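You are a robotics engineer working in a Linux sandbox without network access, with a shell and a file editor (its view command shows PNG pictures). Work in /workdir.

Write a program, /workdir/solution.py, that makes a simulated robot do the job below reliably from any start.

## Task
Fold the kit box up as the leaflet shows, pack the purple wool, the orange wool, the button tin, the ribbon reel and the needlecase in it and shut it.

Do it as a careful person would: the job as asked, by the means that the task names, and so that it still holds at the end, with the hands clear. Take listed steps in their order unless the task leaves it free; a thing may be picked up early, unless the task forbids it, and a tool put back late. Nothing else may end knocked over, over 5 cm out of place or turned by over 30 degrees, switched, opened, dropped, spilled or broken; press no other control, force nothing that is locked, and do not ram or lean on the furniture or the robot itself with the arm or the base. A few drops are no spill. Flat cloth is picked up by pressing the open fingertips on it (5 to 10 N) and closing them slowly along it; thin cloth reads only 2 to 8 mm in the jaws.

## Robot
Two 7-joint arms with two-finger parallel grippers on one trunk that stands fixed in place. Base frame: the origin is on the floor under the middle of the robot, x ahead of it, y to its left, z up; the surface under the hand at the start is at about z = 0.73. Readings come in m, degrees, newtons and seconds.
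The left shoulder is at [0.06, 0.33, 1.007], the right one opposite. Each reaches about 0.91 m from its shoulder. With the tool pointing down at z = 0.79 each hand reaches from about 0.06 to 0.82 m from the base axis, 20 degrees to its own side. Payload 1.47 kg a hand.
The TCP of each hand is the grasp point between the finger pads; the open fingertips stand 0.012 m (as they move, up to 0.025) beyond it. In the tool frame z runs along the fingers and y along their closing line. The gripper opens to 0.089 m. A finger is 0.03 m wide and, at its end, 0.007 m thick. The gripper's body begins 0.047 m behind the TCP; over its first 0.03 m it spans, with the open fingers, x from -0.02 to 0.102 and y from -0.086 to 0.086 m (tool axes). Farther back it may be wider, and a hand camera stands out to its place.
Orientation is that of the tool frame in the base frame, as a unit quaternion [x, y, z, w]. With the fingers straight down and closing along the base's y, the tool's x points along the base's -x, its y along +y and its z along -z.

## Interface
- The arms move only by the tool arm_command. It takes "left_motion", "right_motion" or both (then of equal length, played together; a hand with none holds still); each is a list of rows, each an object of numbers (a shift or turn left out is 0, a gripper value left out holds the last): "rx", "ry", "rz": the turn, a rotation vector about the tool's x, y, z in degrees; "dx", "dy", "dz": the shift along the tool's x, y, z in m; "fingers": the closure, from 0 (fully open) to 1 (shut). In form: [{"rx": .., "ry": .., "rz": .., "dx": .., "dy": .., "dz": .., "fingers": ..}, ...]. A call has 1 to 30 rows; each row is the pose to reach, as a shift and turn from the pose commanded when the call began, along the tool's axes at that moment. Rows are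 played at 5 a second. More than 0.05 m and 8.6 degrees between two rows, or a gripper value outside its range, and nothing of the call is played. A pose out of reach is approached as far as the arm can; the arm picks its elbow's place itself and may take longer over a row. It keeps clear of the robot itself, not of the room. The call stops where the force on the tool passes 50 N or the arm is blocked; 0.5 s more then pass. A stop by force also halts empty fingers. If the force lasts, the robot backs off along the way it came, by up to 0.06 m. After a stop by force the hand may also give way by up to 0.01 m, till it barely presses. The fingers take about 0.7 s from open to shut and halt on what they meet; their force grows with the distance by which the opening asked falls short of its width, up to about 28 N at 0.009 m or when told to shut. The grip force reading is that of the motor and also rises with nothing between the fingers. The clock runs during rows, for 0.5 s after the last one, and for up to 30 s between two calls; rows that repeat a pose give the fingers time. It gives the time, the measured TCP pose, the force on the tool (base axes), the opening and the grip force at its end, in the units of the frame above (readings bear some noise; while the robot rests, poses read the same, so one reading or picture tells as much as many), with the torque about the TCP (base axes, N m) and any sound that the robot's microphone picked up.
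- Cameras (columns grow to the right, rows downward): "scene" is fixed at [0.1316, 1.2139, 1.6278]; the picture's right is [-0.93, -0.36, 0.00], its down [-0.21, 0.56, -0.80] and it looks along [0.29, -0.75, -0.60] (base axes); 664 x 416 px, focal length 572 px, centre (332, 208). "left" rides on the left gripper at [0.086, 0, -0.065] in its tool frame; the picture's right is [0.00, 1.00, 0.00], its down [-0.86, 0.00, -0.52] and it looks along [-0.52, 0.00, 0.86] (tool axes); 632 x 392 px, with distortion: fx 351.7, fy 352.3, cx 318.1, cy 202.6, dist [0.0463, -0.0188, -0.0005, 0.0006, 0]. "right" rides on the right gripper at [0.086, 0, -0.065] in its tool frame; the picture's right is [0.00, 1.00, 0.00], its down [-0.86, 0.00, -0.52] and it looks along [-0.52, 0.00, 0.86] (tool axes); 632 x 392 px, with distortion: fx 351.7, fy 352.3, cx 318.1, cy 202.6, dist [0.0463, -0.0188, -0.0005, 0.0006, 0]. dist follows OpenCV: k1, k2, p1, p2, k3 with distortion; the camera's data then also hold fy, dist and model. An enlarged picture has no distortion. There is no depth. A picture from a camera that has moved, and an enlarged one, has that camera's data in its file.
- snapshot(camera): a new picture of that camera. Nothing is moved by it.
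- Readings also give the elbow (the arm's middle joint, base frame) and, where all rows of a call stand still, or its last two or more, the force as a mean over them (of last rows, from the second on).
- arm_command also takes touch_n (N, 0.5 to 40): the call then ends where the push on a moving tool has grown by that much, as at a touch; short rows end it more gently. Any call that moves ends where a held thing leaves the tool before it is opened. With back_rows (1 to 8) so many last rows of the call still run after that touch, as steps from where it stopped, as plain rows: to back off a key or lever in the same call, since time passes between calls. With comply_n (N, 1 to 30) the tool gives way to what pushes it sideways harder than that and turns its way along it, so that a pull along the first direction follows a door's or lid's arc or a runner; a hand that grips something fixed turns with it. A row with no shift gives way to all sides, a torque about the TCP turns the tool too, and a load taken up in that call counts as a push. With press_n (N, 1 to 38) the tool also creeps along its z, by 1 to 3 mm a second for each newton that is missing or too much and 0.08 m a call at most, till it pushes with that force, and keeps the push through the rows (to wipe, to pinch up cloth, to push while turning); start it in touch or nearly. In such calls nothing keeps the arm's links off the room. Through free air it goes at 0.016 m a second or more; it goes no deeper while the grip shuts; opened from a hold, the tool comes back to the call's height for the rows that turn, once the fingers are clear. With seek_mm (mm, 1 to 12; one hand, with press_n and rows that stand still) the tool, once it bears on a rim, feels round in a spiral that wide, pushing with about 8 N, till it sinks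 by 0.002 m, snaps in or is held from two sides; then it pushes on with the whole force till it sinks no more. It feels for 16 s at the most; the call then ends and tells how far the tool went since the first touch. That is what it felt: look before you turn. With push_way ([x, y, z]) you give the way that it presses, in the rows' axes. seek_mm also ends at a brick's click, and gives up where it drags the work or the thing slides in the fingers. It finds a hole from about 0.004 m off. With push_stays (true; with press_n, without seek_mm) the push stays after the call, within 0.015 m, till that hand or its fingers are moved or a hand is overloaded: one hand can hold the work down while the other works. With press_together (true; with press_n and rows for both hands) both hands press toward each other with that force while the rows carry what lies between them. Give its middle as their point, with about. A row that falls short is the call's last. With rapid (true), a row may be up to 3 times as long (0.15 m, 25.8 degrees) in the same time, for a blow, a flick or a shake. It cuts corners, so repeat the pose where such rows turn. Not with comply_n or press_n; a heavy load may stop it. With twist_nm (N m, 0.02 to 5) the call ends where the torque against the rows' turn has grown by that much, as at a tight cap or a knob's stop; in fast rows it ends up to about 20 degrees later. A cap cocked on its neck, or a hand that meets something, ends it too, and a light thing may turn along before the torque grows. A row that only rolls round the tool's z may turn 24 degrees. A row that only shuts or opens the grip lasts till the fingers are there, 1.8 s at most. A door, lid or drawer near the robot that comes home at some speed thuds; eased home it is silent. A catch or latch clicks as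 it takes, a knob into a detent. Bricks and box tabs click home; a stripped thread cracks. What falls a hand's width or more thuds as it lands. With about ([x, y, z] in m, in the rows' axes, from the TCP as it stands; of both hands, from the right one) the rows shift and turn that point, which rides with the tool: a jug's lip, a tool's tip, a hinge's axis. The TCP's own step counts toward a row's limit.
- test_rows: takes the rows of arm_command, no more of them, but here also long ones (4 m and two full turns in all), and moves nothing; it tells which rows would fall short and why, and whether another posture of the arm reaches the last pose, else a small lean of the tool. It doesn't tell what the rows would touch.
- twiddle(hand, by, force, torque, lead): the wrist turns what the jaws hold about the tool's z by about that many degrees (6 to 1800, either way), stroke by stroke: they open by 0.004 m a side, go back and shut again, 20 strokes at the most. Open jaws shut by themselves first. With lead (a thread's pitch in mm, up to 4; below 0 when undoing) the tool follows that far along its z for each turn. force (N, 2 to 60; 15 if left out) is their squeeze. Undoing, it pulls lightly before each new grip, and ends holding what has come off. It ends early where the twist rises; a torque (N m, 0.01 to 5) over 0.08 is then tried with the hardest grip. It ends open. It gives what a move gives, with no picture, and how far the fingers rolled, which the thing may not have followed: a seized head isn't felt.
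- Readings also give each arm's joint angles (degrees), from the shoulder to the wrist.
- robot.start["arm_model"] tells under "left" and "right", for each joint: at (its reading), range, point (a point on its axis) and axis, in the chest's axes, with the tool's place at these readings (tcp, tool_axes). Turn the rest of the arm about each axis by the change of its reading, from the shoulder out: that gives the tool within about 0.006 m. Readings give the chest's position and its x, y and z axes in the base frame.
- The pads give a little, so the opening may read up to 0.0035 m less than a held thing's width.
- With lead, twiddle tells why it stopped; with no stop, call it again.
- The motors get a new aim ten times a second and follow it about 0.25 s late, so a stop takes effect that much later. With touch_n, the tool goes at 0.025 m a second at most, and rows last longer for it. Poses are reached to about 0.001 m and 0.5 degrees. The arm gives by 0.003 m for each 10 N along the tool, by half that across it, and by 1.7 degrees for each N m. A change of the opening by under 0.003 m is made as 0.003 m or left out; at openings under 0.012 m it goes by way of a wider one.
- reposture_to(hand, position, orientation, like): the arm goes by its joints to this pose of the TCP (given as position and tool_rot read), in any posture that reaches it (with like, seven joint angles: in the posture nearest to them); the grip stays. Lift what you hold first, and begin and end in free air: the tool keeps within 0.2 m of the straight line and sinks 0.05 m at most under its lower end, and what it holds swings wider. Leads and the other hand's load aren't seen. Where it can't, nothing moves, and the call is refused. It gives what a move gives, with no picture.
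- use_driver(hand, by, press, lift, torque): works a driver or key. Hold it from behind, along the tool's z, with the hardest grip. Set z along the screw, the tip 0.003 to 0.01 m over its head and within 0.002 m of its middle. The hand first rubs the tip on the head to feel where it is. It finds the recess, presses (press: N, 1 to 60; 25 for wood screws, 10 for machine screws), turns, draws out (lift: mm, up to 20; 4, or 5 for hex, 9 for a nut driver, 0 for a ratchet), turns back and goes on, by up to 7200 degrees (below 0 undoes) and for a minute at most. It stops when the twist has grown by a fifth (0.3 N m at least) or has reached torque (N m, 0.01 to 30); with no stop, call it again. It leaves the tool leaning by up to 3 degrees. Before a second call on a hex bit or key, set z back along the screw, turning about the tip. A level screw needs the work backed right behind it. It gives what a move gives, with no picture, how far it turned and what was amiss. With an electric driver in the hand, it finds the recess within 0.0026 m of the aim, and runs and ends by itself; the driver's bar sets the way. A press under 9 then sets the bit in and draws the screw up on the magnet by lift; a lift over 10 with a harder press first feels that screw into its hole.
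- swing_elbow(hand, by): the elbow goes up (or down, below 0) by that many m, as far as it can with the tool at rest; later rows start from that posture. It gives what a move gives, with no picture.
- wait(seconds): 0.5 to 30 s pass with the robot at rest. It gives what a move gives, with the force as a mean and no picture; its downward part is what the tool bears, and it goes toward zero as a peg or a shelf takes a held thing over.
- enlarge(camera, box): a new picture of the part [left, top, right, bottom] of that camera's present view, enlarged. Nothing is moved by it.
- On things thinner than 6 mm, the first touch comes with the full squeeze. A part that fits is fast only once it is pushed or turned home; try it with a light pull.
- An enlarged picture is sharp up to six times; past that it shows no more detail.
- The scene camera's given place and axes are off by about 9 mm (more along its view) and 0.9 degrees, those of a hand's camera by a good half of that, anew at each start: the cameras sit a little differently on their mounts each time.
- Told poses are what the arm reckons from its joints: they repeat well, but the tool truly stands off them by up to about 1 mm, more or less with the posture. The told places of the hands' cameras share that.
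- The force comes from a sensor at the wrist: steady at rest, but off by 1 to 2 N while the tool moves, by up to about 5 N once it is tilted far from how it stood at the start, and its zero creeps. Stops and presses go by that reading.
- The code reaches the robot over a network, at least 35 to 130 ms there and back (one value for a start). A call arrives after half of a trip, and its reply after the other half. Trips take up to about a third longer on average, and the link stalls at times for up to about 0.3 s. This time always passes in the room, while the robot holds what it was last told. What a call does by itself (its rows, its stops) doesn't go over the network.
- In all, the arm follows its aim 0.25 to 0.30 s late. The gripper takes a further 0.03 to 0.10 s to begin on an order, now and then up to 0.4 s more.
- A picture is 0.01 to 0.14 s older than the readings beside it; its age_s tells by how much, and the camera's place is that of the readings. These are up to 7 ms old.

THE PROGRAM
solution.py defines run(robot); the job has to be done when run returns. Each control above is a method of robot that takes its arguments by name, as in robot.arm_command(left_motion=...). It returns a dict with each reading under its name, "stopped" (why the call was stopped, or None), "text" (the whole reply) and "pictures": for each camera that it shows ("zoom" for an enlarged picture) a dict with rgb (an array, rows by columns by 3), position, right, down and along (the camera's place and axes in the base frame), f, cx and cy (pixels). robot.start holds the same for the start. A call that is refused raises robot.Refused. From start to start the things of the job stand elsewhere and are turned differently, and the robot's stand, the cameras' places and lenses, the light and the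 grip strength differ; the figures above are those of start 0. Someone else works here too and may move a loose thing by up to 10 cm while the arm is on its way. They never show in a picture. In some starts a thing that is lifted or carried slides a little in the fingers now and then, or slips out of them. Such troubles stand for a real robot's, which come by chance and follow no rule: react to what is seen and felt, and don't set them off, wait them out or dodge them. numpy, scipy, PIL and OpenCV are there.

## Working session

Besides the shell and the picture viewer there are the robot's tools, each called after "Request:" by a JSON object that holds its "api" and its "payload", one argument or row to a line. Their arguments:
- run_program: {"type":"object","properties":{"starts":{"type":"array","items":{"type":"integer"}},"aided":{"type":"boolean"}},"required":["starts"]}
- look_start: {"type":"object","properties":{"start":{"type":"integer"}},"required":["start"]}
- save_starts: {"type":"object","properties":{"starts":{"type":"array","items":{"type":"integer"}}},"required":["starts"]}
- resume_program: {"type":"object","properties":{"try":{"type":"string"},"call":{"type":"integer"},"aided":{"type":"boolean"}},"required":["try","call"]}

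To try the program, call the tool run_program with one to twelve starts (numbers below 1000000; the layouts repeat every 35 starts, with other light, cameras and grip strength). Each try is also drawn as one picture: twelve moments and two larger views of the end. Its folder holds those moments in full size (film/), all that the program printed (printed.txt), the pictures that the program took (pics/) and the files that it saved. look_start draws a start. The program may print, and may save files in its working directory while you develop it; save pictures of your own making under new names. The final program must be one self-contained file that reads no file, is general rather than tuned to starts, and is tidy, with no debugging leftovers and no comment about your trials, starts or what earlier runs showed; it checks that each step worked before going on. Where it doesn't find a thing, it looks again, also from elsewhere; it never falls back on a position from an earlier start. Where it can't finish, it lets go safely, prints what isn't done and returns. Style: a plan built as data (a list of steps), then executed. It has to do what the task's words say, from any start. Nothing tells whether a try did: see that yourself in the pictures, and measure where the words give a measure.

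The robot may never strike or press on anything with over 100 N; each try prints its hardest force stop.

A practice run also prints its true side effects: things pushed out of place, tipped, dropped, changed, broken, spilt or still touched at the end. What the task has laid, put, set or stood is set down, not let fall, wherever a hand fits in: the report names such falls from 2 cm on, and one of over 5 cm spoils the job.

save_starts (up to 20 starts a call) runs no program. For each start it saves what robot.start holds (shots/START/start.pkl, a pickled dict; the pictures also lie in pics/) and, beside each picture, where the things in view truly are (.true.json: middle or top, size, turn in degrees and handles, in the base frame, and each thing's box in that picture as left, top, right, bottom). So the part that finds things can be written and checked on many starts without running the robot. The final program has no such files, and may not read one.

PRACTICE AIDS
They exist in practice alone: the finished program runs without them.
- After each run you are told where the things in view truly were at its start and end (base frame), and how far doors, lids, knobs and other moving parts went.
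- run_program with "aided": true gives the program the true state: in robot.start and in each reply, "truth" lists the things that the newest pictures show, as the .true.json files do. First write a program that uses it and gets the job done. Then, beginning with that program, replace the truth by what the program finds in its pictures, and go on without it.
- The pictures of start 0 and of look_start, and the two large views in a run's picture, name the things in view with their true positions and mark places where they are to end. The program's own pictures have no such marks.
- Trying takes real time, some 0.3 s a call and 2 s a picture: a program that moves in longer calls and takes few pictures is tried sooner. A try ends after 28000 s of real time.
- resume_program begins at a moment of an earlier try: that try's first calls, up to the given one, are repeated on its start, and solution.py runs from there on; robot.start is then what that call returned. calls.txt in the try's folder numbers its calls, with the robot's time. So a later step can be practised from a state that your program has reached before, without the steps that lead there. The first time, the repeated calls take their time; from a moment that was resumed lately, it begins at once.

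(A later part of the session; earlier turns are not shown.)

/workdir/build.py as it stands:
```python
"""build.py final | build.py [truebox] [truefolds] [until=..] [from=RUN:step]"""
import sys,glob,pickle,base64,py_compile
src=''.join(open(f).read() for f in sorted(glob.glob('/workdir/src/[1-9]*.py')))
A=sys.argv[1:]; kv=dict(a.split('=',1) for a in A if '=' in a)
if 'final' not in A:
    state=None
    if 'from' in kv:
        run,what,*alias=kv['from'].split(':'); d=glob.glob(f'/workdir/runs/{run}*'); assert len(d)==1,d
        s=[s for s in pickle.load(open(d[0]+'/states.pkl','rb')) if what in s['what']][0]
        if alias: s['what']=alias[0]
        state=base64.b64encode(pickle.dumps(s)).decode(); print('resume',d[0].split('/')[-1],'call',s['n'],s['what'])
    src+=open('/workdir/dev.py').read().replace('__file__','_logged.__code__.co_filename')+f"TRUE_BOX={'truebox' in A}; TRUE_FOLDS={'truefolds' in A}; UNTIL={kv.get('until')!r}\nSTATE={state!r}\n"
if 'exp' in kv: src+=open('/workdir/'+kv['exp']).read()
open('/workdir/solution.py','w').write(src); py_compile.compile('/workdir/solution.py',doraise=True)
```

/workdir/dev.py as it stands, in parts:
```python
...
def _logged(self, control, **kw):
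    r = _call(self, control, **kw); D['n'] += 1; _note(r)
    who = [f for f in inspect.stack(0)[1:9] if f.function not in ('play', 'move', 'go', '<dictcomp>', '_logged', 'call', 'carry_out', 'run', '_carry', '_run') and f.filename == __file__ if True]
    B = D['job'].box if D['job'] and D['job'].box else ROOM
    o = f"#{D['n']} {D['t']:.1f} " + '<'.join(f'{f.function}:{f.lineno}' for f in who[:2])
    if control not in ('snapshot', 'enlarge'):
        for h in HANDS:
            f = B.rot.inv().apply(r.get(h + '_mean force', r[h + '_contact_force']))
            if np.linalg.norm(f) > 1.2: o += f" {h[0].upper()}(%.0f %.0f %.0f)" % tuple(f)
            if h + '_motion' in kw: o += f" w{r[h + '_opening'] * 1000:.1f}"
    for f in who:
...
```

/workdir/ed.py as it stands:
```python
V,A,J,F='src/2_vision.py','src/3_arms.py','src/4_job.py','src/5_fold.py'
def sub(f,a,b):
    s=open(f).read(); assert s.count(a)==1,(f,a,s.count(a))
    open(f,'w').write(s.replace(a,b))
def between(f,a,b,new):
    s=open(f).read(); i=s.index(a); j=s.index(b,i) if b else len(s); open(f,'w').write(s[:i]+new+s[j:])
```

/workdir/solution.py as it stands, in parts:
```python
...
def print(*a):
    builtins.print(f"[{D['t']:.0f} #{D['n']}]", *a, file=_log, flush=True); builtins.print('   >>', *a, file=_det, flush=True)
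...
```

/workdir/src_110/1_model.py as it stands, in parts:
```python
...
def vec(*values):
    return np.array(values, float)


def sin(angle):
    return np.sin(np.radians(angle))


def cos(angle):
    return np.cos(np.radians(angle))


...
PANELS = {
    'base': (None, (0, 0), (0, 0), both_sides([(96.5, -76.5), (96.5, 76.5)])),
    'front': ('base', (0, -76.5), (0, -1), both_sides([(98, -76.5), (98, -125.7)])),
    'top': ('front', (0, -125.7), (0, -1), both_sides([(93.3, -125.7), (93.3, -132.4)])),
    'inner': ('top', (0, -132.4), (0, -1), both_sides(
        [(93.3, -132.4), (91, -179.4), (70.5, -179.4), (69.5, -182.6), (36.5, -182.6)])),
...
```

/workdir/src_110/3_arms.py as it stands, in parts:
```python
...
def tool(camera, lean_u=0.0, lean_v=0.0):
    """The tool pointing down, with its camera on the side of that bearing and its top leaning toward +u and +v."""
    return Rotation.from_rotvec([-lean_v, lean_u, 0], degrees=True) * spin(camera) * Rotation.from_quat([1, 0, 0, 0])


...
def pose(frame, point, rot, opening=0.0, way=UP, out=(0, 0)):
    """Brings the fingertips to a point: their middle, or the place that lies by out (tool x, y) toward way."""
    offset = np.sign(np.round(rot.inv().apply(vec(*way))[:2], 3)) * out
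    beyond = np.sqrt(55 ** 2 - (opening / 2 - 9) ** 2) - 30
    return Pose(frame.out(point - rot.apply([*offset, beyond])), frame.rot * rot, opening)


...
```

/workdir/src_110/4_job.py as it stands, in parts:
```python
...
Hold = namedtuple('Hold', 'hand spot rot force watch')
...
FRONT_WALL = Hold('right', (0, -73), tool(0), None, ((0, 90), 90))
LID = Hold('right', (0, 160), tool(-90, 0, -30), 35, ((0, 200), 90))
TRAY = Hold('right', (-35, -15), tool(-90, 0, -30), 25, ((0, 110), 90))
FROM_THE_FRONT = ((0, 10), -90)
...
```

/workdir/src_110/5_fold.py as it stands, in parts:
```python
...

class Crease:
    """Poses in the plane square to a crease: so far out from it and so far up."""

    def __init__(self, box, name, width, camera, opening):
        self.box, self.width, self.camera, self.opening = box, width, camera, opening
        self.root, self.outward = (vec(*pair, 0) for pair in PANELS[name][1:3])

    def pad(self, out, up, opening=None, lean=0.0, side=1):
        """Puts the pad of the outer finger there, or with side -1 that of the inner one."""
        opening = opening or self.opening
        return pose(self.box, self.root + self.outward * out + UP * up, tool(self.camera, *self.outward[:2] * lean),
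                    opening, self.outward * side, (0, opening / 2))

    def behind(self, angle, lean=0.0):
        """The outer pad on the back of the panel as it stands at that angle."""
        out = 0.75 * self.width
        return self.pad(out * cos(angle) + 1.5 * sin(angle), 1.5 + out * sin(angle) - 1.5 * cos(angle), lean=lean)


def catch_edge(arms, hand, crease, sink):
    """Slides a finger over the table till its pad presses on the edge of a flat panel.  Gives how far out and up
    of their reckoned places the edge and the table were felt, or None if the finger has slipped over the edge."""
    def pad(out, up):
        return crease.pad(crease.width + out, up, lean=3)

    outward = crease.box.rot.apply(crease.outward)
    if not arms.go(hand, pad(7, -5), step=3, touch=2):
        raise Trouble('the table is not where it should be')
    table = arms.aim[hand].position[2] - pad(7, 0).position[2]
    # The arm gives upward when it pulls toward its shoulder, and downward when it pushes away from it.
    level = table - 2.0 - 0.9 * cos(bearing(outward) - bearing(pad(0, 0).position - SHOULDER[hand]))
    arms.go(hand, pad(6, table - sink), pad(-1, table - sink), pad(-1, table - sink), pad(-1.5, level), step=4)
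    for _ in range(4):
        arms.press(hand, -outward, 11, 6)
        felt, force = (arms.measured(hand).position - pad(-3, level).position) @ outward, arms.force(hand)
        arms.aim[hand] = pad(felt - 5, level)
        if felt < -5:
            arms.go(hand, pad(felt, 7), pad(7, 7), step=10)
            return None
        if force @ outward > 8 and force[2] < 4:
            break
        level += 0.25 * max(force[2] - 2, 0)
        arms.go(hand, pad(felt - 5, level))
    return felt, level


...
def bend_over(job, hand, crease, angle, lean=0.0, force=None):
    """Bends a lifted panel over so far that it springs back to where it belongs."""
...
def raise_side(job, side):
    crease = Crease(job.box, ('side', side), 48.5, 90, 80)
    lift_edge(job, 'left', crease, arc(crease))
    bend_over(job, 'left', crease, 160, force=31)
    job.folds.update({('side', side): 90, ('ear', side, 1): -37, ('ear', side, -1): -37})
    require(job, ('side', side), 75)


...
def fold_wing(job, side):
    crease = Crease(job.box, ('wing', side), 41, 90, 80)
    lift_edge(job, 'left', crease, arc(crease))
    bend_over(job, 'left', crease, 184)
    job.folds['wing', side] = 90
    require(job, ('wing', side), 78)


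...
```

```bash
cd /workdir && time python3 gap.py 116 35
```

```text
runs/116_start33
  raise the right side               catch_edge               32 body/body #118
  raise the right side               press<catch_edge         31 body/body #119
  raise the right side               lift_edge                31 finger/finger #120
  raise the right side               bend_over                 0 block/block #121
  raise the right side               press<bend_over           1 block/block #122
  raise the right side               press<bend_over          32 arm/arm #122
  raise the right side               rise                     27 body/block #124
  raise the left side                travel<lift_edge         35 body/body #127
  raise the left side                catch_edge               31 body/body #131
  raise the left side                press<catch_edge         31 body/body #130
  raise the left side                lift_edge                30 body/block #133
  raise the left side                bend_over                 0 block/block #134
  raise the left side                press<bend_over           1 block/block #135
  raise the left side                rise                     31 finger/block #137
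  raise the back wall                raise_back               34 body/neck #239
  raise the back wall                raise_back               29 left hand/arm #239
  fold the right wing                catch_edge               34 block/body #263
  fold the right wing                press<catch_edge         33 block/body #264
  fold the right wing                lift_edge                35 finger/finger #265
  fold the right wing                bend_over                 2 block/block #267
  fold the left wing                 press<catch_edge         33 block/body #276
  fold the left wing                 catch_edge               33 block/body #275
  fold the left wing                 bend_over                 2 block/block #278
  fold the flap                      travel<lift_edge         32 link/block #284
  fold the flap                      catch_edge               34 link/body #286
  fold the flap                      press<catch_edge         30 link/body #287
  fold the flap                      lift_edge                 9 link/block #288
  fold the flap                      bend_over                24 link/block #289
  stand the lid up again             travel<take_hold         12 block/neck #297
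  stand the lid up again             travel<take_hold         28 left hand/arm #297
  stand the lid up again             rise                     10 block/neck #298
  stand the lid up again             rise                     29 left hand/arm #298
  stand the lid up again             travel<pin               33 finger/block #299
  stand the lid up again             stand_lid_up             33 body/body #308
  shut the lid                       shut                     10 link/block #452
real	0m3.665s
user	0m3.474s
sys	0m0.334s
```

```bash
cd /workdir && python3 - <<'E'
from ed import *
sub(F,'''    """Poses in the plane square to a crease: so far out from it and so far up."""

    def __init__(self, box, name, width, camera, opening):
        self.box, self.width, self.camera, self.opening = box, width, camera, opening
        self.root, self.outward = (vec(*pair, 0) for pair in PANELS[name][1:3])
''','''    """Poses in a plane square to a crease: so far out from it and so far up.  The plane may be set back along v,
    to keep the hand clear of the one that holds the box down."""

    def __init__(self, box, name, width, camera, opening, back=0):
        self.box, self.width, self.camera, self.opening = box, width, camera, opening
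        self.root, self.outward = vec(*PANELS[name][1], 0) + (0, back, 0), vec(*PANELS[name][2], 0)
''')
sub(F,"bend_over(job, 'left', crease, 160, force=31)","bend_over(job, 'left', Crease(job.box, ('side', side), 48.5, 90, 80, back=26), 160, force=31)")
sub(F,"bend_over(job, 'left', crease, 184)","bend_over(job, 'left', Crease(job.box, ('wing', side), 41, 90, 80, back=12), 184)")
sub(J,"LID = Hold('right', (0, 160)","LID = Hold('right', (0, 154)")
sub(J,"25, ((0, 110), 90))","25, ((0, 125), 90))")
E
python3 build.py; cat runs/0{81,86,89}*/printed.txt runs/11[01]*/printed.txt | sed 's/stands at.*//; s/: stopped.*/: stopped/' | sort | uniq -c | sort -rn; grep -c "left wing" runs/0{81,86,89}*/printed.txt runs/11[01]*/printed.txt | grep -v ":0"; cat lf.sh
```

```text
     33 The box is folded, packed and shut.
     20 roll the front wall over and lock it: the tabs have not clicked home
      5 shut the lid: the lid has not stayed shut
      5 fold the left wing: the crease 
      4 roll the front wall over and lock it: stopped
      4 Not done: roll the front wall over and lock it; turn in the right back ear; turn in the left back ear; raise the back wall; lay the lid back; fold the right wing; fold the left wing; fold the flap; stand the lid up again; pack the purple wool; pack the orange wool; pack the button tin; pack the ribbon reel; pack the needlecase; see that all is packed; shut the lid; take the hands clear
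      3 raise the right side: stopped
      3 pack the ribbon reel: the ribbon reel found no rest
      3 pack the button tin: the button tin is not in the grip
      2 make room for folding: the purple wool is not in the grip
      2 make room for folding: not found: button tin
      1 pack the purple wool: the purple wool is not in the grip
      1 pack the orange wool: the orange wool is not in the grip
      1 pack the orange wool: the fingers met something beside the orange wool
      1 pack the needlecase: the needlecase is not in the grip
      1 pack the button tin: not found: button tin
      1 make room for folding: the ribbon reel is not in the grip
      1 make room for folding: the button tin is not in the grip
      1 Not done: shut the lid; take the hands clear
runs/086_start1296/printed.txt:1
runs/089_start4562/printed.txt:1
runs/089_start5721/printed.txt:1
runs/089_start6107/printed.txt:1
runs/089_start6493/printed.txt:1
runs/089_start6879/printed.txt:1
runs/089_start7652/printed.txt:1
runs/110_start8774/printed.txt:1
runs/111_start12267/printed.txt:1
#!/bin/bash
for d in /workdir/runs/$1*; do echo "-- ${d##*/}"; grep -v ">>" $d/detail.txt | grep "lift_edge\|catch_edge" | grep -v "travel" | sed 's/.*changed by as much.*/\n/; s/catch_edge:[0-9]*<lift_edge:[0-9]*//; s/lift_edge:[0-9]*<//; s/press:[0-9]*<catch_edge:[0-9]*/P/; s/STOP row \([0-9]*\).*/S\1/; s/ [A-Z][A-Z][A-Z]\[[^]]*\]//g; s/ e[+-][+-]=[-0-9]*//g; s/:[0-9]* / /; s/[LR]([-0-9 ]* [23][0-9])//; s/ w[0-9][0-9.]*//; s/ T[-0-9.]*//' | cut -d' ' -f3- | sed 's/fold_//; s/raise_//; s/crease_//' | awk '{ if ($0=="") printf "\n"; else printf "%s|", $0 }' | sed 's/  */ /g' | grep -v "^$"; echo; done
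```

```bash
cd /workdir && grep -l "Not done: shut" runs/*/printed.txt; grep -c "fold the left wing: " runs/0{81,86,89}*/printed.txt runs/11[01]*/printed.txt | grep -v ":0"; diff <(sed -n '/^def is_shut/,/^def park/p' runs/081_start136/solution.py) <(sed -n '/^def is_shut/,/^def park/p' src/5_fold.py); ./lf.sh 116; python3 - <<'E'
import glob,re
for d in sorted(glob.glob('/workdir/runs/0[789]*/log.txt')):
    t=open(d).read()
    for m in re.findall(r'fold the \w+ wing: .*|raise the \w+ side: .*|fold the flap: .*|raise the front wall: .*',t): print(d.split('/')[-2],m[:60])
E
```

```text
runs/086_start3266/printed.txt
runs/086_start1296/printed.txt:1
runs/089_start4562/printed.txt:1
runs/089_start6879/printed.txt:1
runs/110_start8774/printed.txt:1
runs/111_start12267/printed.txt:1
2c2
<     """Whether the lid lies level in a new picture, with the table showing behind the box as it does in front."""
---
>     """Whether the lid lies level in a new picture and hides all that is packed."""
6,7c6,7
<         behind, in_front = (warmth_at(shot, job.box.out((0, v, 0))) for v in (165, -125))
<         return behind < in_front + 0.11 and likeliest_fold(shot, job.box, job.folds, 'lid') >= 80
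---
>         showing = sum(packed(job, name, shot) for name in THINGS)
>         return showing < 2 and likeliest_fold(shot, job.box, job.folds, 'lid') >= 80
-- 116_start33
_recorded:1461<catch_edge L(1 -0 5) @-0.3,-0.1|_recorded:1461<lift_edge L(9 1 7) s+=59|
_recorded:1461<catch_edge L(-4 -0 5) @-0.7,-0.5|_recorded:1461<catch_edge L(-11 -1 4) @-1.8,-1.5|_recorded:1461<lift_edge L(-5 0 0) s-=62|
_recorded:1461<catch_edge R(0 -3 3) @-0.1,-0.5|_recorded:1461<catch_edge R(-2 -11 5) @-1.4,-1.8|_recorded:1461<catch_edge R(-2 -10 4) @-1.4,-1.6|_recorded:1461<lift_edge R(-0 -2 1) S3|_recorded:1461<lift_edge R(-2 -2 1) inn=16 top=43 fro=41|
_recorded:1461<catch_edge L(0 -0 4) @-0.3,-1.1|_recorded:1461<lift_edge L(9 -0 7) w+=60|
_recorded:1461<catch_edge L(-3 0 5) @-0.2,-0.2|_recorded:1461<catch_edge L(-10 2 4) @-2.1,-1.3|_recorded:1461<lift_edge L(-13 -0 13) w-=59|
_recorded:1461<catch_edge L(-1 1 4) @-0.9,-0.8|_recorded:1461<lift_edge L(-4 10 9) fla=59|

070_start0 raise the right side: the crease stands at 27 degrees
070_start0 fold the left wing: the crease stands at -6 degrees
070_start1 raise the right side: the crease stands at 9 degrees
070_start2 fold the right wing: the crease stands at 18 degrees
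070_start5 fold the left wing: the crease stands at 18 degrees
073_start16 raise the front wall: the crease stands at -12 degrees
073_start16 raise the front wall: the crease stands at -15 degrees
073_start16 raise the front wall: the crease stands at -15 degrees
075_start17 raise the right side: stopped in row 4 (right hand): the for
075_start17 raise the left side: the crease stands at 6 degrees
075_start17 fold the left wing: the crease stands at 0 degrees
077_start22 raise the front wall: a pose is out of reach
077_start22 raise the front wall: the finger slips over the edge
077_start22 raise the front wall: the finger slips over the edge
077_start22 raise the front wall: the finger slips over the edge
077_start22 raise the front wall: the finger slips over the edge
077_start24 raise the front wall: a pose is out of reach
077_start24 raise the front wall: the finger slips over the edge
077_start24 raise the front wall: the finger slips over the edge
077_start24 raise the front wall: the finger slips over the edge
077_start24 raise the front wall: the finger slips over the edge
077_start26 raise the front wall: a pose is out of reach
077_start26 raise the front wall: the finger slips over the edge
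077_start26 raise the front wall: the finger slips over the edge
077_start26 raise the front wall: the finger slips over the edge
077_start26 raise the front wall: the finger slips over the edge
077_start27 raise the front wall: a pose is out of reach
077_start27 raise the front wall: the finger slips over the edge
077_start27 raise the front wall: the finger slips over the edge
077_start27 raise the front wall: the finger slips over the edge
077_start27 raise the front wall: the finger slips over the edge
079_start26 raise the right side: stopped in row 4 (right hand): the for
079_start32 raise the front wall: the crease stands at 21 degrees
079_start32 raise the front wall: the crease stands at 21 degrees
079_start32 raise the front wall: the crease stands at 24 degrees
079_start32 raise the front wall: the crease stands at 21 degrees
079_start32 raise the front wall: the crease stands at 24 degrees
080_start22 raise the right side: stopped in row 4 (right hand): the for
080_start26 raise the front wall: the crease stands at 27 degrees
080_start27 raise the front wall: the crease stands at 27 degrees
```

```bash
cd /workdir && sed -i "s/'_logged', 'call',/'_logged', '_recorded', 'call',/" dev.py && python3 build.py "until=pack the purple"
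```

```text
(no output)
```

Request:
{"api": "run_program", "payload": {
  "starts": [11233,12267,26],
  "aided": true
}}

```text
start 11233: the program ran to its end; ended at 677 s after 348 calls; force stops 0; side effects: kit box is still touched; picture: runs/117_start11233/film.png
truly, at the start (base frame, m): kit box middle [0.571, 0.225, 0.731], turned 9.0 degrees; purple wool middle [0.679, -0.169, 0.739], turned 37.0 degrees; kit box inside top [0.571, 0.226, 0.733], turned 9.0 degrees; orange wool middle [0.647, -0.02, 0.739], turned -81.0 degrees; button tin middle [0.6, -0.177, 0.739], turned -7.0 degrees; ribbon reel middle [0.886, -0.066, 0.738], turned 176.0 degrees; needlecase middle [0.448, 0.019, 0.738], turned 146.0 degrees; kit box left side middle [0.451, 0.205, 0.731], turned to 0.0 degrees (shut 90.0, open 0.0); kit box left front ear middle [0.468, 0.104, 0.731], turned to -0.0 degrees (shut 90.0, open 0.0); kit box left back ear middle [0.435, 0.304, 0.731], turned to 0.0 degrees (shut 90.0, open 0.0); kit box front wall middle [0.588, 0.125, 0.731], turned to -0.0 degrees (shut 90.0, open 0.0); kit box back wall middle [0.554, 0.324, 0.731], turned to -0.0 degrees (shut 90.0, open 0.0); kit box wall top middle [0.592, 0.097, 0.731], turned to -0.0 degrees (shut 90.0, open 0.0); kit box left lid wing middle [0.429, 0.404, 0.731], turned to 0.0 degrees (shut 90.0, open 0.0); kit box inner wall middle [0.597, 0.07, 0.731], turned to -0.0 degrees (shut 90.0, open 0.0); kit box lid middle [0.538, 0.419, 0.731], turned to 0.0 degrees (shut 90.0, open 0.0)
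truly, at the end (base frame, m): kit box middle [0.473, 0.165, 0.731], turned -4.0 degrees; kit box inside top [0.474, 0.166, 0.733], turned -4.0 degrees; orange wool middle [0.692, -0.082, 0.739], turned -87.0 degrees; ribbon reel middle [0.886, -0.066, 0.738], turned 176.0 degrees; kit box left side middle [0.377, 0.171, 0.756], turned to 89.9 degrees (shut 90.0, open 0.0); kit box inner wall middle [0.469, 0.095, 0.757], turned to 90.5 degrees (shut 90.0, open 0.0); kit box left front ear middle [0.401, 0.096, 0.756], turned to 89.6 degrees (shut 90.0, open 0.0); kit box wall top middle [0.468, 0.091, 0.781], turned to 88.7 degrees (shut 90.0, open 0.0); kit box front wall middle [0.468, 0.088, 0.756], turned to 89.4 degrees (shut 90.0, open 0.0); kit box left back ear middle [0.41, 0.244, 0.756], turned to 87.4 degrees (shut 90.0, open 0.0); kit box lid flap middle [0.489, 0.389, 0.87], turned to 60.3 degrees (shut 90.0, open 0.0); kit box back wall middle [0.48, 0.26, 0.747], turned to 39.2 degrees (shut 90.0, open 0.0); kit box right front ear middle [0.535, 0.087, 0.756], turned to 89.6 degrees (shut 90.0, open 0.0); kit box right side middle [0.57, 0.158, 0.756], turned to 90.1 degrees (shut 90.0, open 0.0); kit box right back ear middle [0.548, 0.235, 0.756], turned to 86.1 degrees (shut 90.0, open 0.0); kit box lid middle [0.485, 0.335, 0.806], turned to -1.2 degrees (shut 90.0, open 0.0)
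truly, parts that move: kit box left side turns from 90 (shut) to 0 (open) degrees: 0 at the start, 0 to 161.6 on the way, 89.9 at the end; kit box left front ear turns from 90 (shut) to 0 (open) degrees: -0 at the start, -78.8 to 154.2 on the way, 89.6 at the end; kit box left back ear turns from 90 (shut) to 0 (open) degrees: 0 at the start, -78.9 to 154.2 on the way, 87.4 at the end; kit box front wall turns from 90 (shut) to 0 (open) degrees: -0 at the start, -0 to 90.6 on the way, 89.4 at the end; kit box back wall turns from 90 (shut) to 0 (open) degrees: -0 at the start, -0 to 90.5 on the way, 39.2 at the end; kit box wall top turns from 90 (shut) to 0 (open) degrees: -0 at the start, -0 to 98.4 on the way, 88.7 at the end; kit box left lid wing turns from 90 (shut) to 0 (open) degrees: 0 at the start, 0 to 172 on the way, 90.2 at the end; kit box inner wall turns from 90 (shut) to 0 (open) degrees: -0 at the start, -0 to 109.7 on the way, 90.5 at the end

start 12267: the program ran to its end; ended at 824 s after 439 calls; force stops 0; side effects: kit box is still touched; picture: runs/117_start12267/film.png
truly, at the start (base frame, m): kit box middle [0.545, 0.271, 0.731], turned 17.0 degrees; purple wool middle [0.483, -0.046, 0.739], turned 23.0 degrees; kit box inside top [0.545, 0.273, 0.733], turned 17.0 degrees; orange wool middle [0.708, 0.019, 0.739], turned -132.0 degrees; button tin middle [0.61, -0.047, 0.739], turned 79.0 degrees; ribbon reel middle [0.489, 0.045, 0.738], turned 106.0 degrees; needlecase middle [0.806, -0.049, 0.738], turned -110.0 degrees; kit box left side middle [0.43, 0.236, 0.731], turned to 0.0 degrees (shut 90.0, open 0.0); kit box left back ear middle [0.4, 0.332, 0.731], turned to 0.0 degrees (shut 90.0, open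 0.0); kit box left front ear middle [0.46, 0.138, 0.731], turned to -0.0 degrees (shut 90.0, open 0.0); kit box inner wall middle [0.591, 0.121, 0.731], turned to -0.0 degrees (shut 90.0, open 0.0); kit box left lid wing middle [0.381, 0.43, 0.731], turned to 0.0 degrees (shut 90.0, open 0.0); kit box back wall middle [0.516, 0.368, 0.731], turned to -0.0 degrees (shut 90.0, open 0.0); kit box wall top middle [0.583, 0.148, 0.731], turned to -0.0 degrees (shut 90.0, open 0.0); kit box front wall middle [0.575, 0.174, 0.731], turned to -0.0 degrees (shut 90.0, open 0.0); kit box lid middle [0.488, 0.46, 0.731], turned to 0.0 degrees (shut 90.0, open 0.0)
truly, at the end (base frame, m): kit box middle [0.475, 0.169, 0.731], turned -4.0 degrees; purple wool middle [0.501, -0.1, 0.739], turned 15.0 degrees; kit box inside top [0.475, 0.17, 0.733], turned -4.0 degrees; button tin middle [0.629, -0.082, 0.739], turned 74.0 degrees; ribbon reel middle [0.41, -0.092, 0.738], turned 97.0 degrees; needlecase middle [0.806, -0.049, 0.738], turned -110.0 degrees; kit box left side middle [0.379, 0.175, 0.756], turned to 89.9 degrees (shut 90.0, open 0.0); kit box inner wall middle [0.471, 0.099, 0.756], turned to 89.1 degrees (shut 90.0, open 0.0); kit box left front ear middle [0.403, 0.1, 0.756], turned to 89.6 degrees (shut 90.0, open 0.0); kit box wall top middle [0.47, 0.095, 0.781], turned to 90.1 degrees (shut 90.0, open 0.0); kit box front wall middle [0.47, 0.092, 0.756], turned to 89.4 degrees (shut 90.0, open 0.0); kit box left back ear middle [0.411, 0.248, 0.756], turned to 86.3 degrees (shut 90.0, open 0.0); kit box lid flap middle [0.49, 0.391, 0.874], turned to 55.0 degrees (shut 90.0, open 0.0); kit box back wall middle [0.482, 0.264, 0.747], turned to 39.4 degrees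 (shut 90.0, open 0.0); kit box right front ear middle [0.538, 0.091, 0.756], turned to 89.6 degrees (shut 90.0, open 0.0); kit box right side middle [0.572, 0.162, 0.756], turned to 89.6 degrees (shut 90.0, open 0.0)
truly, parts that move: kit box left side turns from 90 (shut) to 0 (open) degrees: 0 at the start, 0 to 161.6 on the way, 89.9 at the end; kit box left back ear turns from 90 (shut) to 0 (open) degrees: 0 at the start, -78.8 to 152.5 on the way, 86.3 at the end; kit box left front ear turns from 90 (shut) to 0 (open) degrees: -0 at the start, -78.9 to 154 on the way, 89.6 at the end; kit box inner wall turns from 90 (shut) to 0 (open) degrees: -0 at the start, -0 to 109.2 on the way, 89.1 at the end; kit box left lid wing turns from 90 (shut) to 0 (open) degrees: 0 at the start, 0 to 172 on the way, 90.4 at the end; kit box back wall turns from 90 (shut) to 0 (open) degrees: -0 at the start, -0 to 90.5 on the way, 39.4 at the end; kit box wall top turns from 90 (shut) to 0 (open) degrees: -0 at the start, -0 to 98 on the way, 90.1 at the end; kit box front wall turns from 90 (shut) to 0 (open) degrees: -0 at the start, -0 to 90.6 on the way, 89.4 at the end

start 26: the program ran to its end; ended at 662 s after 348 calls; force stops 0; side effects: kit box is still touched; picture: runs/117_start26/film.png
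truly, at the start (base frame, m): kit box middle [0.583, 0.168, 0.731], turned 15.0 degrees; purple wool middle [0.57, -0.182, 0.739], turned -170.0 degrees; kit box inside top [0.583, 0.17, 0.733], turned 15.0 degrees; orange wool middle [0.484, -0.071, 0.739], turned -67.0 degrees; button tin middle [0.798, -0.015, 0.739], turned 92.0 degrees; ribbon reel middle [0.706, -0.042, 0.738], turned 151.0 degrees; needlecase middle [0.801, -0.105, 0.738], turned -151.0 degrees; kit box left back ear middle [0.44, 0.233, 0.731], turned to 0.0 degrees (shut 90.0, open 0.0); kit box back wall middle [0.556, 0.266, 0.731], turned to -0.0 degrees (shut 90.0, open 0.0); kit box left side middle [0.466, 0.136, 0.731], turned to 0.0 degrees (shut 90.0, open 0.0); kit box left lid wing middle [0.423, 0.332, 0.731], turned to 0.0 degrees (shut 90.0, open 0.0); kit box lid middle [0.531, 0.359, 0.731], turned to 0.0 degrees (shut 90.0, open 0.0); kit box left front ear middle [0.493, 0.037, 0.731], turned to -0.0 degrees (shut 90.0, open 0.0); kit box right back ear middle [0.673, 0.297, 0.731], turned to 0.0 degrees (shut 90.0, open 0.0); kit box front wall middle [0.61, 0.071, 0.731], turned to -0.0 degrees (shut 90.0, open 0.0); kit box lid flap middle [0.507, 0.447, 0.731], turned to 0.0 degrees (shut 90.0, open 0.0)
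truly, at the end (base frame, m): kit box middle [0.475, 0.165, 0.731], turned -4.0 degrees; purple wool middle [0.57, -0.182, 0.739], turned -170.0 degrees; kit box inside top [0.475, 0.167, 0.733], turned -4.0 degrees; button tin middle [0.798, -0.015, 0.739], turned 92.0 degrees; ribbon reel middle [0.686, -0.102, 0.738], turned 147.0 degrees; needlecase middle [0.801, -0.105, 0.738], turned -151.0 degrees; kit box left side middle [0.379, 0.172, 0.756], turned to 90.0 degrees (shut 90.0, open 0.0); kit box inner wall middle [0.47, 0.095, 0.756], turned to 89.8 degrees (shut 90.0, open 0.0); kit box left front ear middle [0.402, 0.097, 0.756], turned to 89.6 degrees (shut 90.0, open 0.0); kit box wall top middle [0.47, 0.092, 0.781], turned to 89.4 degrees (shut 90.0, open 0.0); kit box front wall middle [0.469, 0.088, 0.756], turned to 89.4 degrees (shut 90.0, open 0.0); kit box left back ear middle [0.411, 0.245, 0.756], turned to 86.2 degrees (shut 90.0, open 0.0); kit box lid flap middle [0.491, 0.39, 0.87], turned to 57.6 degrees (shut 90.0, open 0.0); kit box back wall middle [0.482, 0.26, 0.747], turned to 39.1 degrees (shut 90.0, open 0.0); kit box right front ear middle [0.537, 0.087, 0.756], turned to 89.6 degrees (shut 90.0, open 0.0); kit box right side middle [0.571, 0.158, 0.756], turned to 89.6 degrees (shut 90.0, open 0.0)
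truly, parts that move: kit box left back ear turns from 90 (shut) to 0 (open) degrees: 0 at the start, -78.9 to 152.4 on the way, 86.2 at the end; kit box back wall turns from 90 (shut) to 0 (open) degrees: -0 at the start, -0 to 90.5 on the way, 39.1 at the end; kit box left side turns from 90 (shut) to 0 (open) degrees: 0 at the start, 0 to 161.6 on the way, 90 at the end; kit box left lid wing turns from 90 (shut) to 0 (open) degrees: 0 at the start, 0 to 172 on the way, 90 at the end; kit box lid turns from 90 (shut) to 0 (open) degrees: 0 at the start, -2.8 to 9.5 on the way, -1.2 at the end; kit box left front ear turns from 90 (shut) to 0 (open) degrees: -0 at the start, -78.8 to 154 on the way, 89.6 at the end; kit box right back ear turns from 90 (shut) to 0 (open) degrees: 0 at the start, -78.9 to 148.6 on the way, 85.5 at the end; kit box front wall turns from 90 (shut) to 0 (open) degrees: -0 at the start, -0.1 to 90.6 on the way, 89.4 at the end
```

```bash
cd /workdir && python3 gap.py 117 24; for d in runs/117*; do grep -v "^\[[0-9 #]*\]   \|==" $d/log.txt; grep "bend_over" $d/detail.txt | cut -c1-170 | head -10; done
```

```text
runs/117_start11233
  raise the right side               bend_over                13 block/block #154
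  raise the right side               press<bend_over          12 block/block #155
  raise the right side               play                     14 block/block #157
  raise the left side                bend_over                13 block/block #169
  raise the left side                press<bend_over          13 block/block #170
  fold the right wing                bend_over                19 block/block #300
  fold the left wing                 bend_over                19 block/block #314
  fold the flap                      lift_edge                15 link/block #323
runs/117_start12267
  raise the right side               bend_over                15 block/block #185
  raise the right side               press<bend_over          15 block/block #186
  raise the right side               play                     17 block/block #188
  raise the left side                bend_over                14 block/block #204
  raise the left side                press<bend_over          15 block/block #203
  fold the right wing                bend_over                16 block/block #364
  fold the left wing                 bend_over                16 block/block #405
  fold the flap                      lift_edge                10 link/block #414
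  stand the lid up again             travel<take_hold         24 body/block #423
  stand the lid up again             rise                     23 body/block #424
runs/117_start26
  raise the right side               bend_over                13 block/block #155
  raise the right side               press<bend_over          13 block/block #156
  raise the right side               play                     16 block/block #158
  raise the left side                bend_over                13 block/block #172
  raise the left side                press<bend_over          13 block/block #171
  fold the right wing                bend_over                20 block/block #302
  fold the left wing                 bend_over                20 block/block #313
  fold the flap                      lift_edge                15 link/block #323
[226 #128] raise the right side: the crease stands at 27 degrees
[677 #348] end s-=90 e--=90 e-+=87 fro=89 bac=39 top=89 w-=90 inn=90 lid=-2 fla=60 w+=91 e++=86 s+=90 e+-=90
#121 212.3 bend_over:1026<raise_side:1037 w79.2 R(-2 -1 35) s+=30
#122 218.7 press:502<bend_over:1028 L(-3 -0 29) w88.0 R(-1 -1 34)
#123 220.0 bend_over:1029<raise_side:1037 w80.4 R(-2 -1 35) STOP row 5 (left hand): the held thing left the tool; the commanded p
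#124 221.1 bend_over:1029 w80.4 R(-2 -1 35)
#125 222.6 bend_over:1029<raise_side:1037 w80.4 R(-2 -1 35)
#154 273.3 bend_over:1026<raise_side:1037 L(4 -1 11) w81.3 R(-1 -1 35) s+=144 e+-=-20 e++=-20
#155 279.1 press:502<bend_over:1028 L(15 -1 24) w88.0 R(-2 -1 36) s+=162 e++=-79 e+-=-79
#156 280.6 bend_over:1029<raise_side:1037 L(1 -0 4) w81.7 R(-2 -1 35) s+=155 e++=-64 e+-=-64 STOP row 3 (left hand): the held thing left the tool; the commanded p
#157 281.4 bend_over:1029 w80.4 R(-2 -1 36) s+=116 e++=-43 e+-=-43
#158 283.3 bend_over:1029<raise_side:1037 w80.0 R(-2 -1 36) s+=94
[269 #159] raise the right side: the crease stands at 24 degrees
[633 #337] fold the right wing: the crease stands at 24 degrees
[715 #385] fold the left wing: the crease stands at 0 degrees
[824 #439] end s-=90 e-+=86 e--=90 inn=89 w-=90 bac=39 top=90 fro=89 lid=2 s+=90 e+-=90 e++=84 w+=90 fla=55
#152 255.8 bend_over:1026<raise_side:1037 w80.0 R(-2 -1 35) s+=28
#153 261.6 press:502<bend_over:1028 L(-3 -0 28) w91.3 R(-1 -0 34)
#154 263.0 bend_over:1029<raise_side:1037 L(-1 -0 1) w80.0 R(-1 -1 34) STOP row 5 (left hand): the held thing left the tool; the commanded p
#155 264.8 bend_over:1029 w80.0 R(-2 -1 35)
#156 266.2 bend_over:1029<raise_side:1037 w80.0 R(-2 -1 35)
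#185 315.5 bend_over:1026<raise_side:1037 L(4 -1 11) w83.1 R(-1 -0 34) s+=143 e++=-18 e+-=-18
#186 321.4 press:502<bend_over:1028 L(14 -0 24) w88.1 R(-1 -0 35) s+=162 e++=-79 e+-=-79
#187 322.9 bend_over:1029<raise_side:1037 L(1 0 4) w82.7 R(-2 -1 35) s+=156 e++=-66 e+-=-66 STOP row 3 (left hand): the held thing left the tool; the commanded p
#188 323.7 bend_over:1029 w81.1 R(-2 -1 36) s+=115 e++=-43 e+-=-43
#189 325.6 bend_over:1029<raise_side:1037 w80.7 R(-2 -1 35) s+=94
[220 #129] raise the right side: the crease stands at 24 degrees
[662 #348] end e-+=86 bac=39 s-=90 w-=90 lid=-1 e--=90 e++=86 fro=89 fla=58 inn=90 top=89 w+=90 s+=90 e+-=90
#122 206.8 bend_over:1026<raise_side:1037 w80.0 R(-2 -1 34) s+=30
#123 213.2 press:502<bend_over:1028 L(-4 -0 29) w85.2 R(-1 -1 33)
#124 214.5 bend_over:1029<raise_side:1037 w79.6 R(-1 -1 34) STOP row 5 (left hand): the held thing left the tool; the commanded p
#125 215.6 bend_over:1029 w79.6 R(-1 -1 34)
#126 217.8 bend_over:1029<raise_side:1037 w79.6 R(-2 -1 35)
#155 264.9 bend_over:1026<raise_side:1037 L(4 -1 12) w82.0 R(-1 -1 34) s+=142 e++=-13 e+-=-13
#156 270.7 press:502<bend_over:1028 L(14 -1 24) w85.6 R(-1 -1 34) s+=162 e++=-79 e+-=-79
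#157 272.2 bend_over:1029<raise_side:1037 L(1 -0 3) w81.6 R(-1 -1 34) s+=155 e++=-64 e+-=-64 STOP row 3 (left hand): the held thing left the tool; the commanded p
#158 273.0 bend_over:1029 w80.4 R(-2 -1 34) s+=116 e++=-43 e+-=-43
#159 274.8 bend_over:1029<raise_side:1037 w80.0 R(-1 -1 34) s+=93
```

```bash
cd /workdir && python3 - <<'E'
from ed import *
between(F,'class Crease:','def catch_edge','''class Crease:
    """Poses in the plane square to a crease: so far out from it and so far up."""

    def __init__(self, box, name, width, camera, opening, berth=0):
        self.box, self.width, self.camera, self.opening, self.berth = box, width, camera, opening, berth
        self.root, self.outward = (vec(*pair, 0) for pair in PANELS[name][1:3])

    def pad(self, out, up, opening=None, lean=0.0, side=1, aside=0.0):
        """Puts the pad of the outer finger there, or with side -1 that of the inner one."""
        opening = opening or self.opening
        return pose(self.box, self.root + self.outward * out + (0, aside, up),
                    tool(self.camera, *self.outward[:2] * lean), opening, self.outward * side, (0, opening / 2))

    def behind(self, angle, lean=0.0):
        """The outer pad on the back of the panel as it stands at that angle.  Once the panel is past upright, the pad
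        moves along it by the berth that keeps this hand clear of the one that holds the box down."""
        out = 0.75 * self.width
        return self.pad(out * cos(angle) + 1.5 * sin(angle), 1.5 + out * sin(angle) - 1.5 * cos(angle), lean=lean,
                        aside=np.interp(angle, (90, 110), (0, self.berth)))


''')
sub(F,"bend_over(job, 'left', Crease(job.box, ('side', side), 48.5, 90, 80, back=26), 160, force=31)","bend_over(job, 'left', crease, 160, force=31)")
sub(F,"bend_over(job, 'left', Crease(job.box, ('wing', side), 41, 90, 80, back=12), 184)","bend_over(job, 'left', crease, 184)")
sub(F,"crease = Crease(job.box, ('side', side), 48.5, 90, 80)","crease = Crease(job.box, ('side', side), 48.5, 90, 80, berth=28)")
sub(F,"crease = Crease(job.box, ('wing', side), 41, 90, 80)","crease = Crease(job.box, ('wing', side), 41, 90, 80, berth=12)")
E
sed -n 1,32p src/5_fold.py; python3 build.py "until=stand the lid"
```

```text
# ---------------------------------------------------------------- folding

BACK_CREASE, FRONT_EDGE = (76.5, CARD / 2), (-79, 0)
SPRUNG = {'back': 52, 'lid': 50, 'flap': 45}


class Crease:
    """Poses in the plane square to a crease: so far out from it and so far up."""

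    def __init__(self, box, name, width, camera, opening, berth=0):
        self.box, self.width, self.camera, self.opening, self.berth = box, width, camera, opening, berth
        self.root, self.outward = (vec(*pair, 0) for pair in PANELS[name][1:3])

    def pad(self, out, up, opening=None, lean=0.0, side=1, aside=0.0):
        """Puts the pad of the outer finger there, or with side -1 that of the inner one."""
        opening = opening or self.opening
        return pose(self.box, self.root + self.outward * out + (0, aside, up),
                    tool(self.camera, *self.outward[:2] * lean), opening, self.outward * side, (0, opening / 2))

    def behind(self, angle, lean=0.0):
        """The outer pad on the back of the panel as it stands at that angle.  Once the panel is past upright, the pad
        moves along it by the berth that keeps this hand clear of the one that holds the box down."""
        out = 0.75 * self.width
        return self.pad(out * cos(angle) + 1.5 * sin(angle), 1.5 + out * sin(angle) - 1.5 * cos(angle), lean=lean,
                        aside=np.interp(angle, (90, 110), (0, self.berth)))


def catch_edge(arms, hand, crease, sink):
    """Slides a finger over the table till its pad presses on the edge of a flat panel.  Gives how far out and up
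    of their reckoned places the edge and the table were felt, or None if the finger has slipped over the edge."""
```

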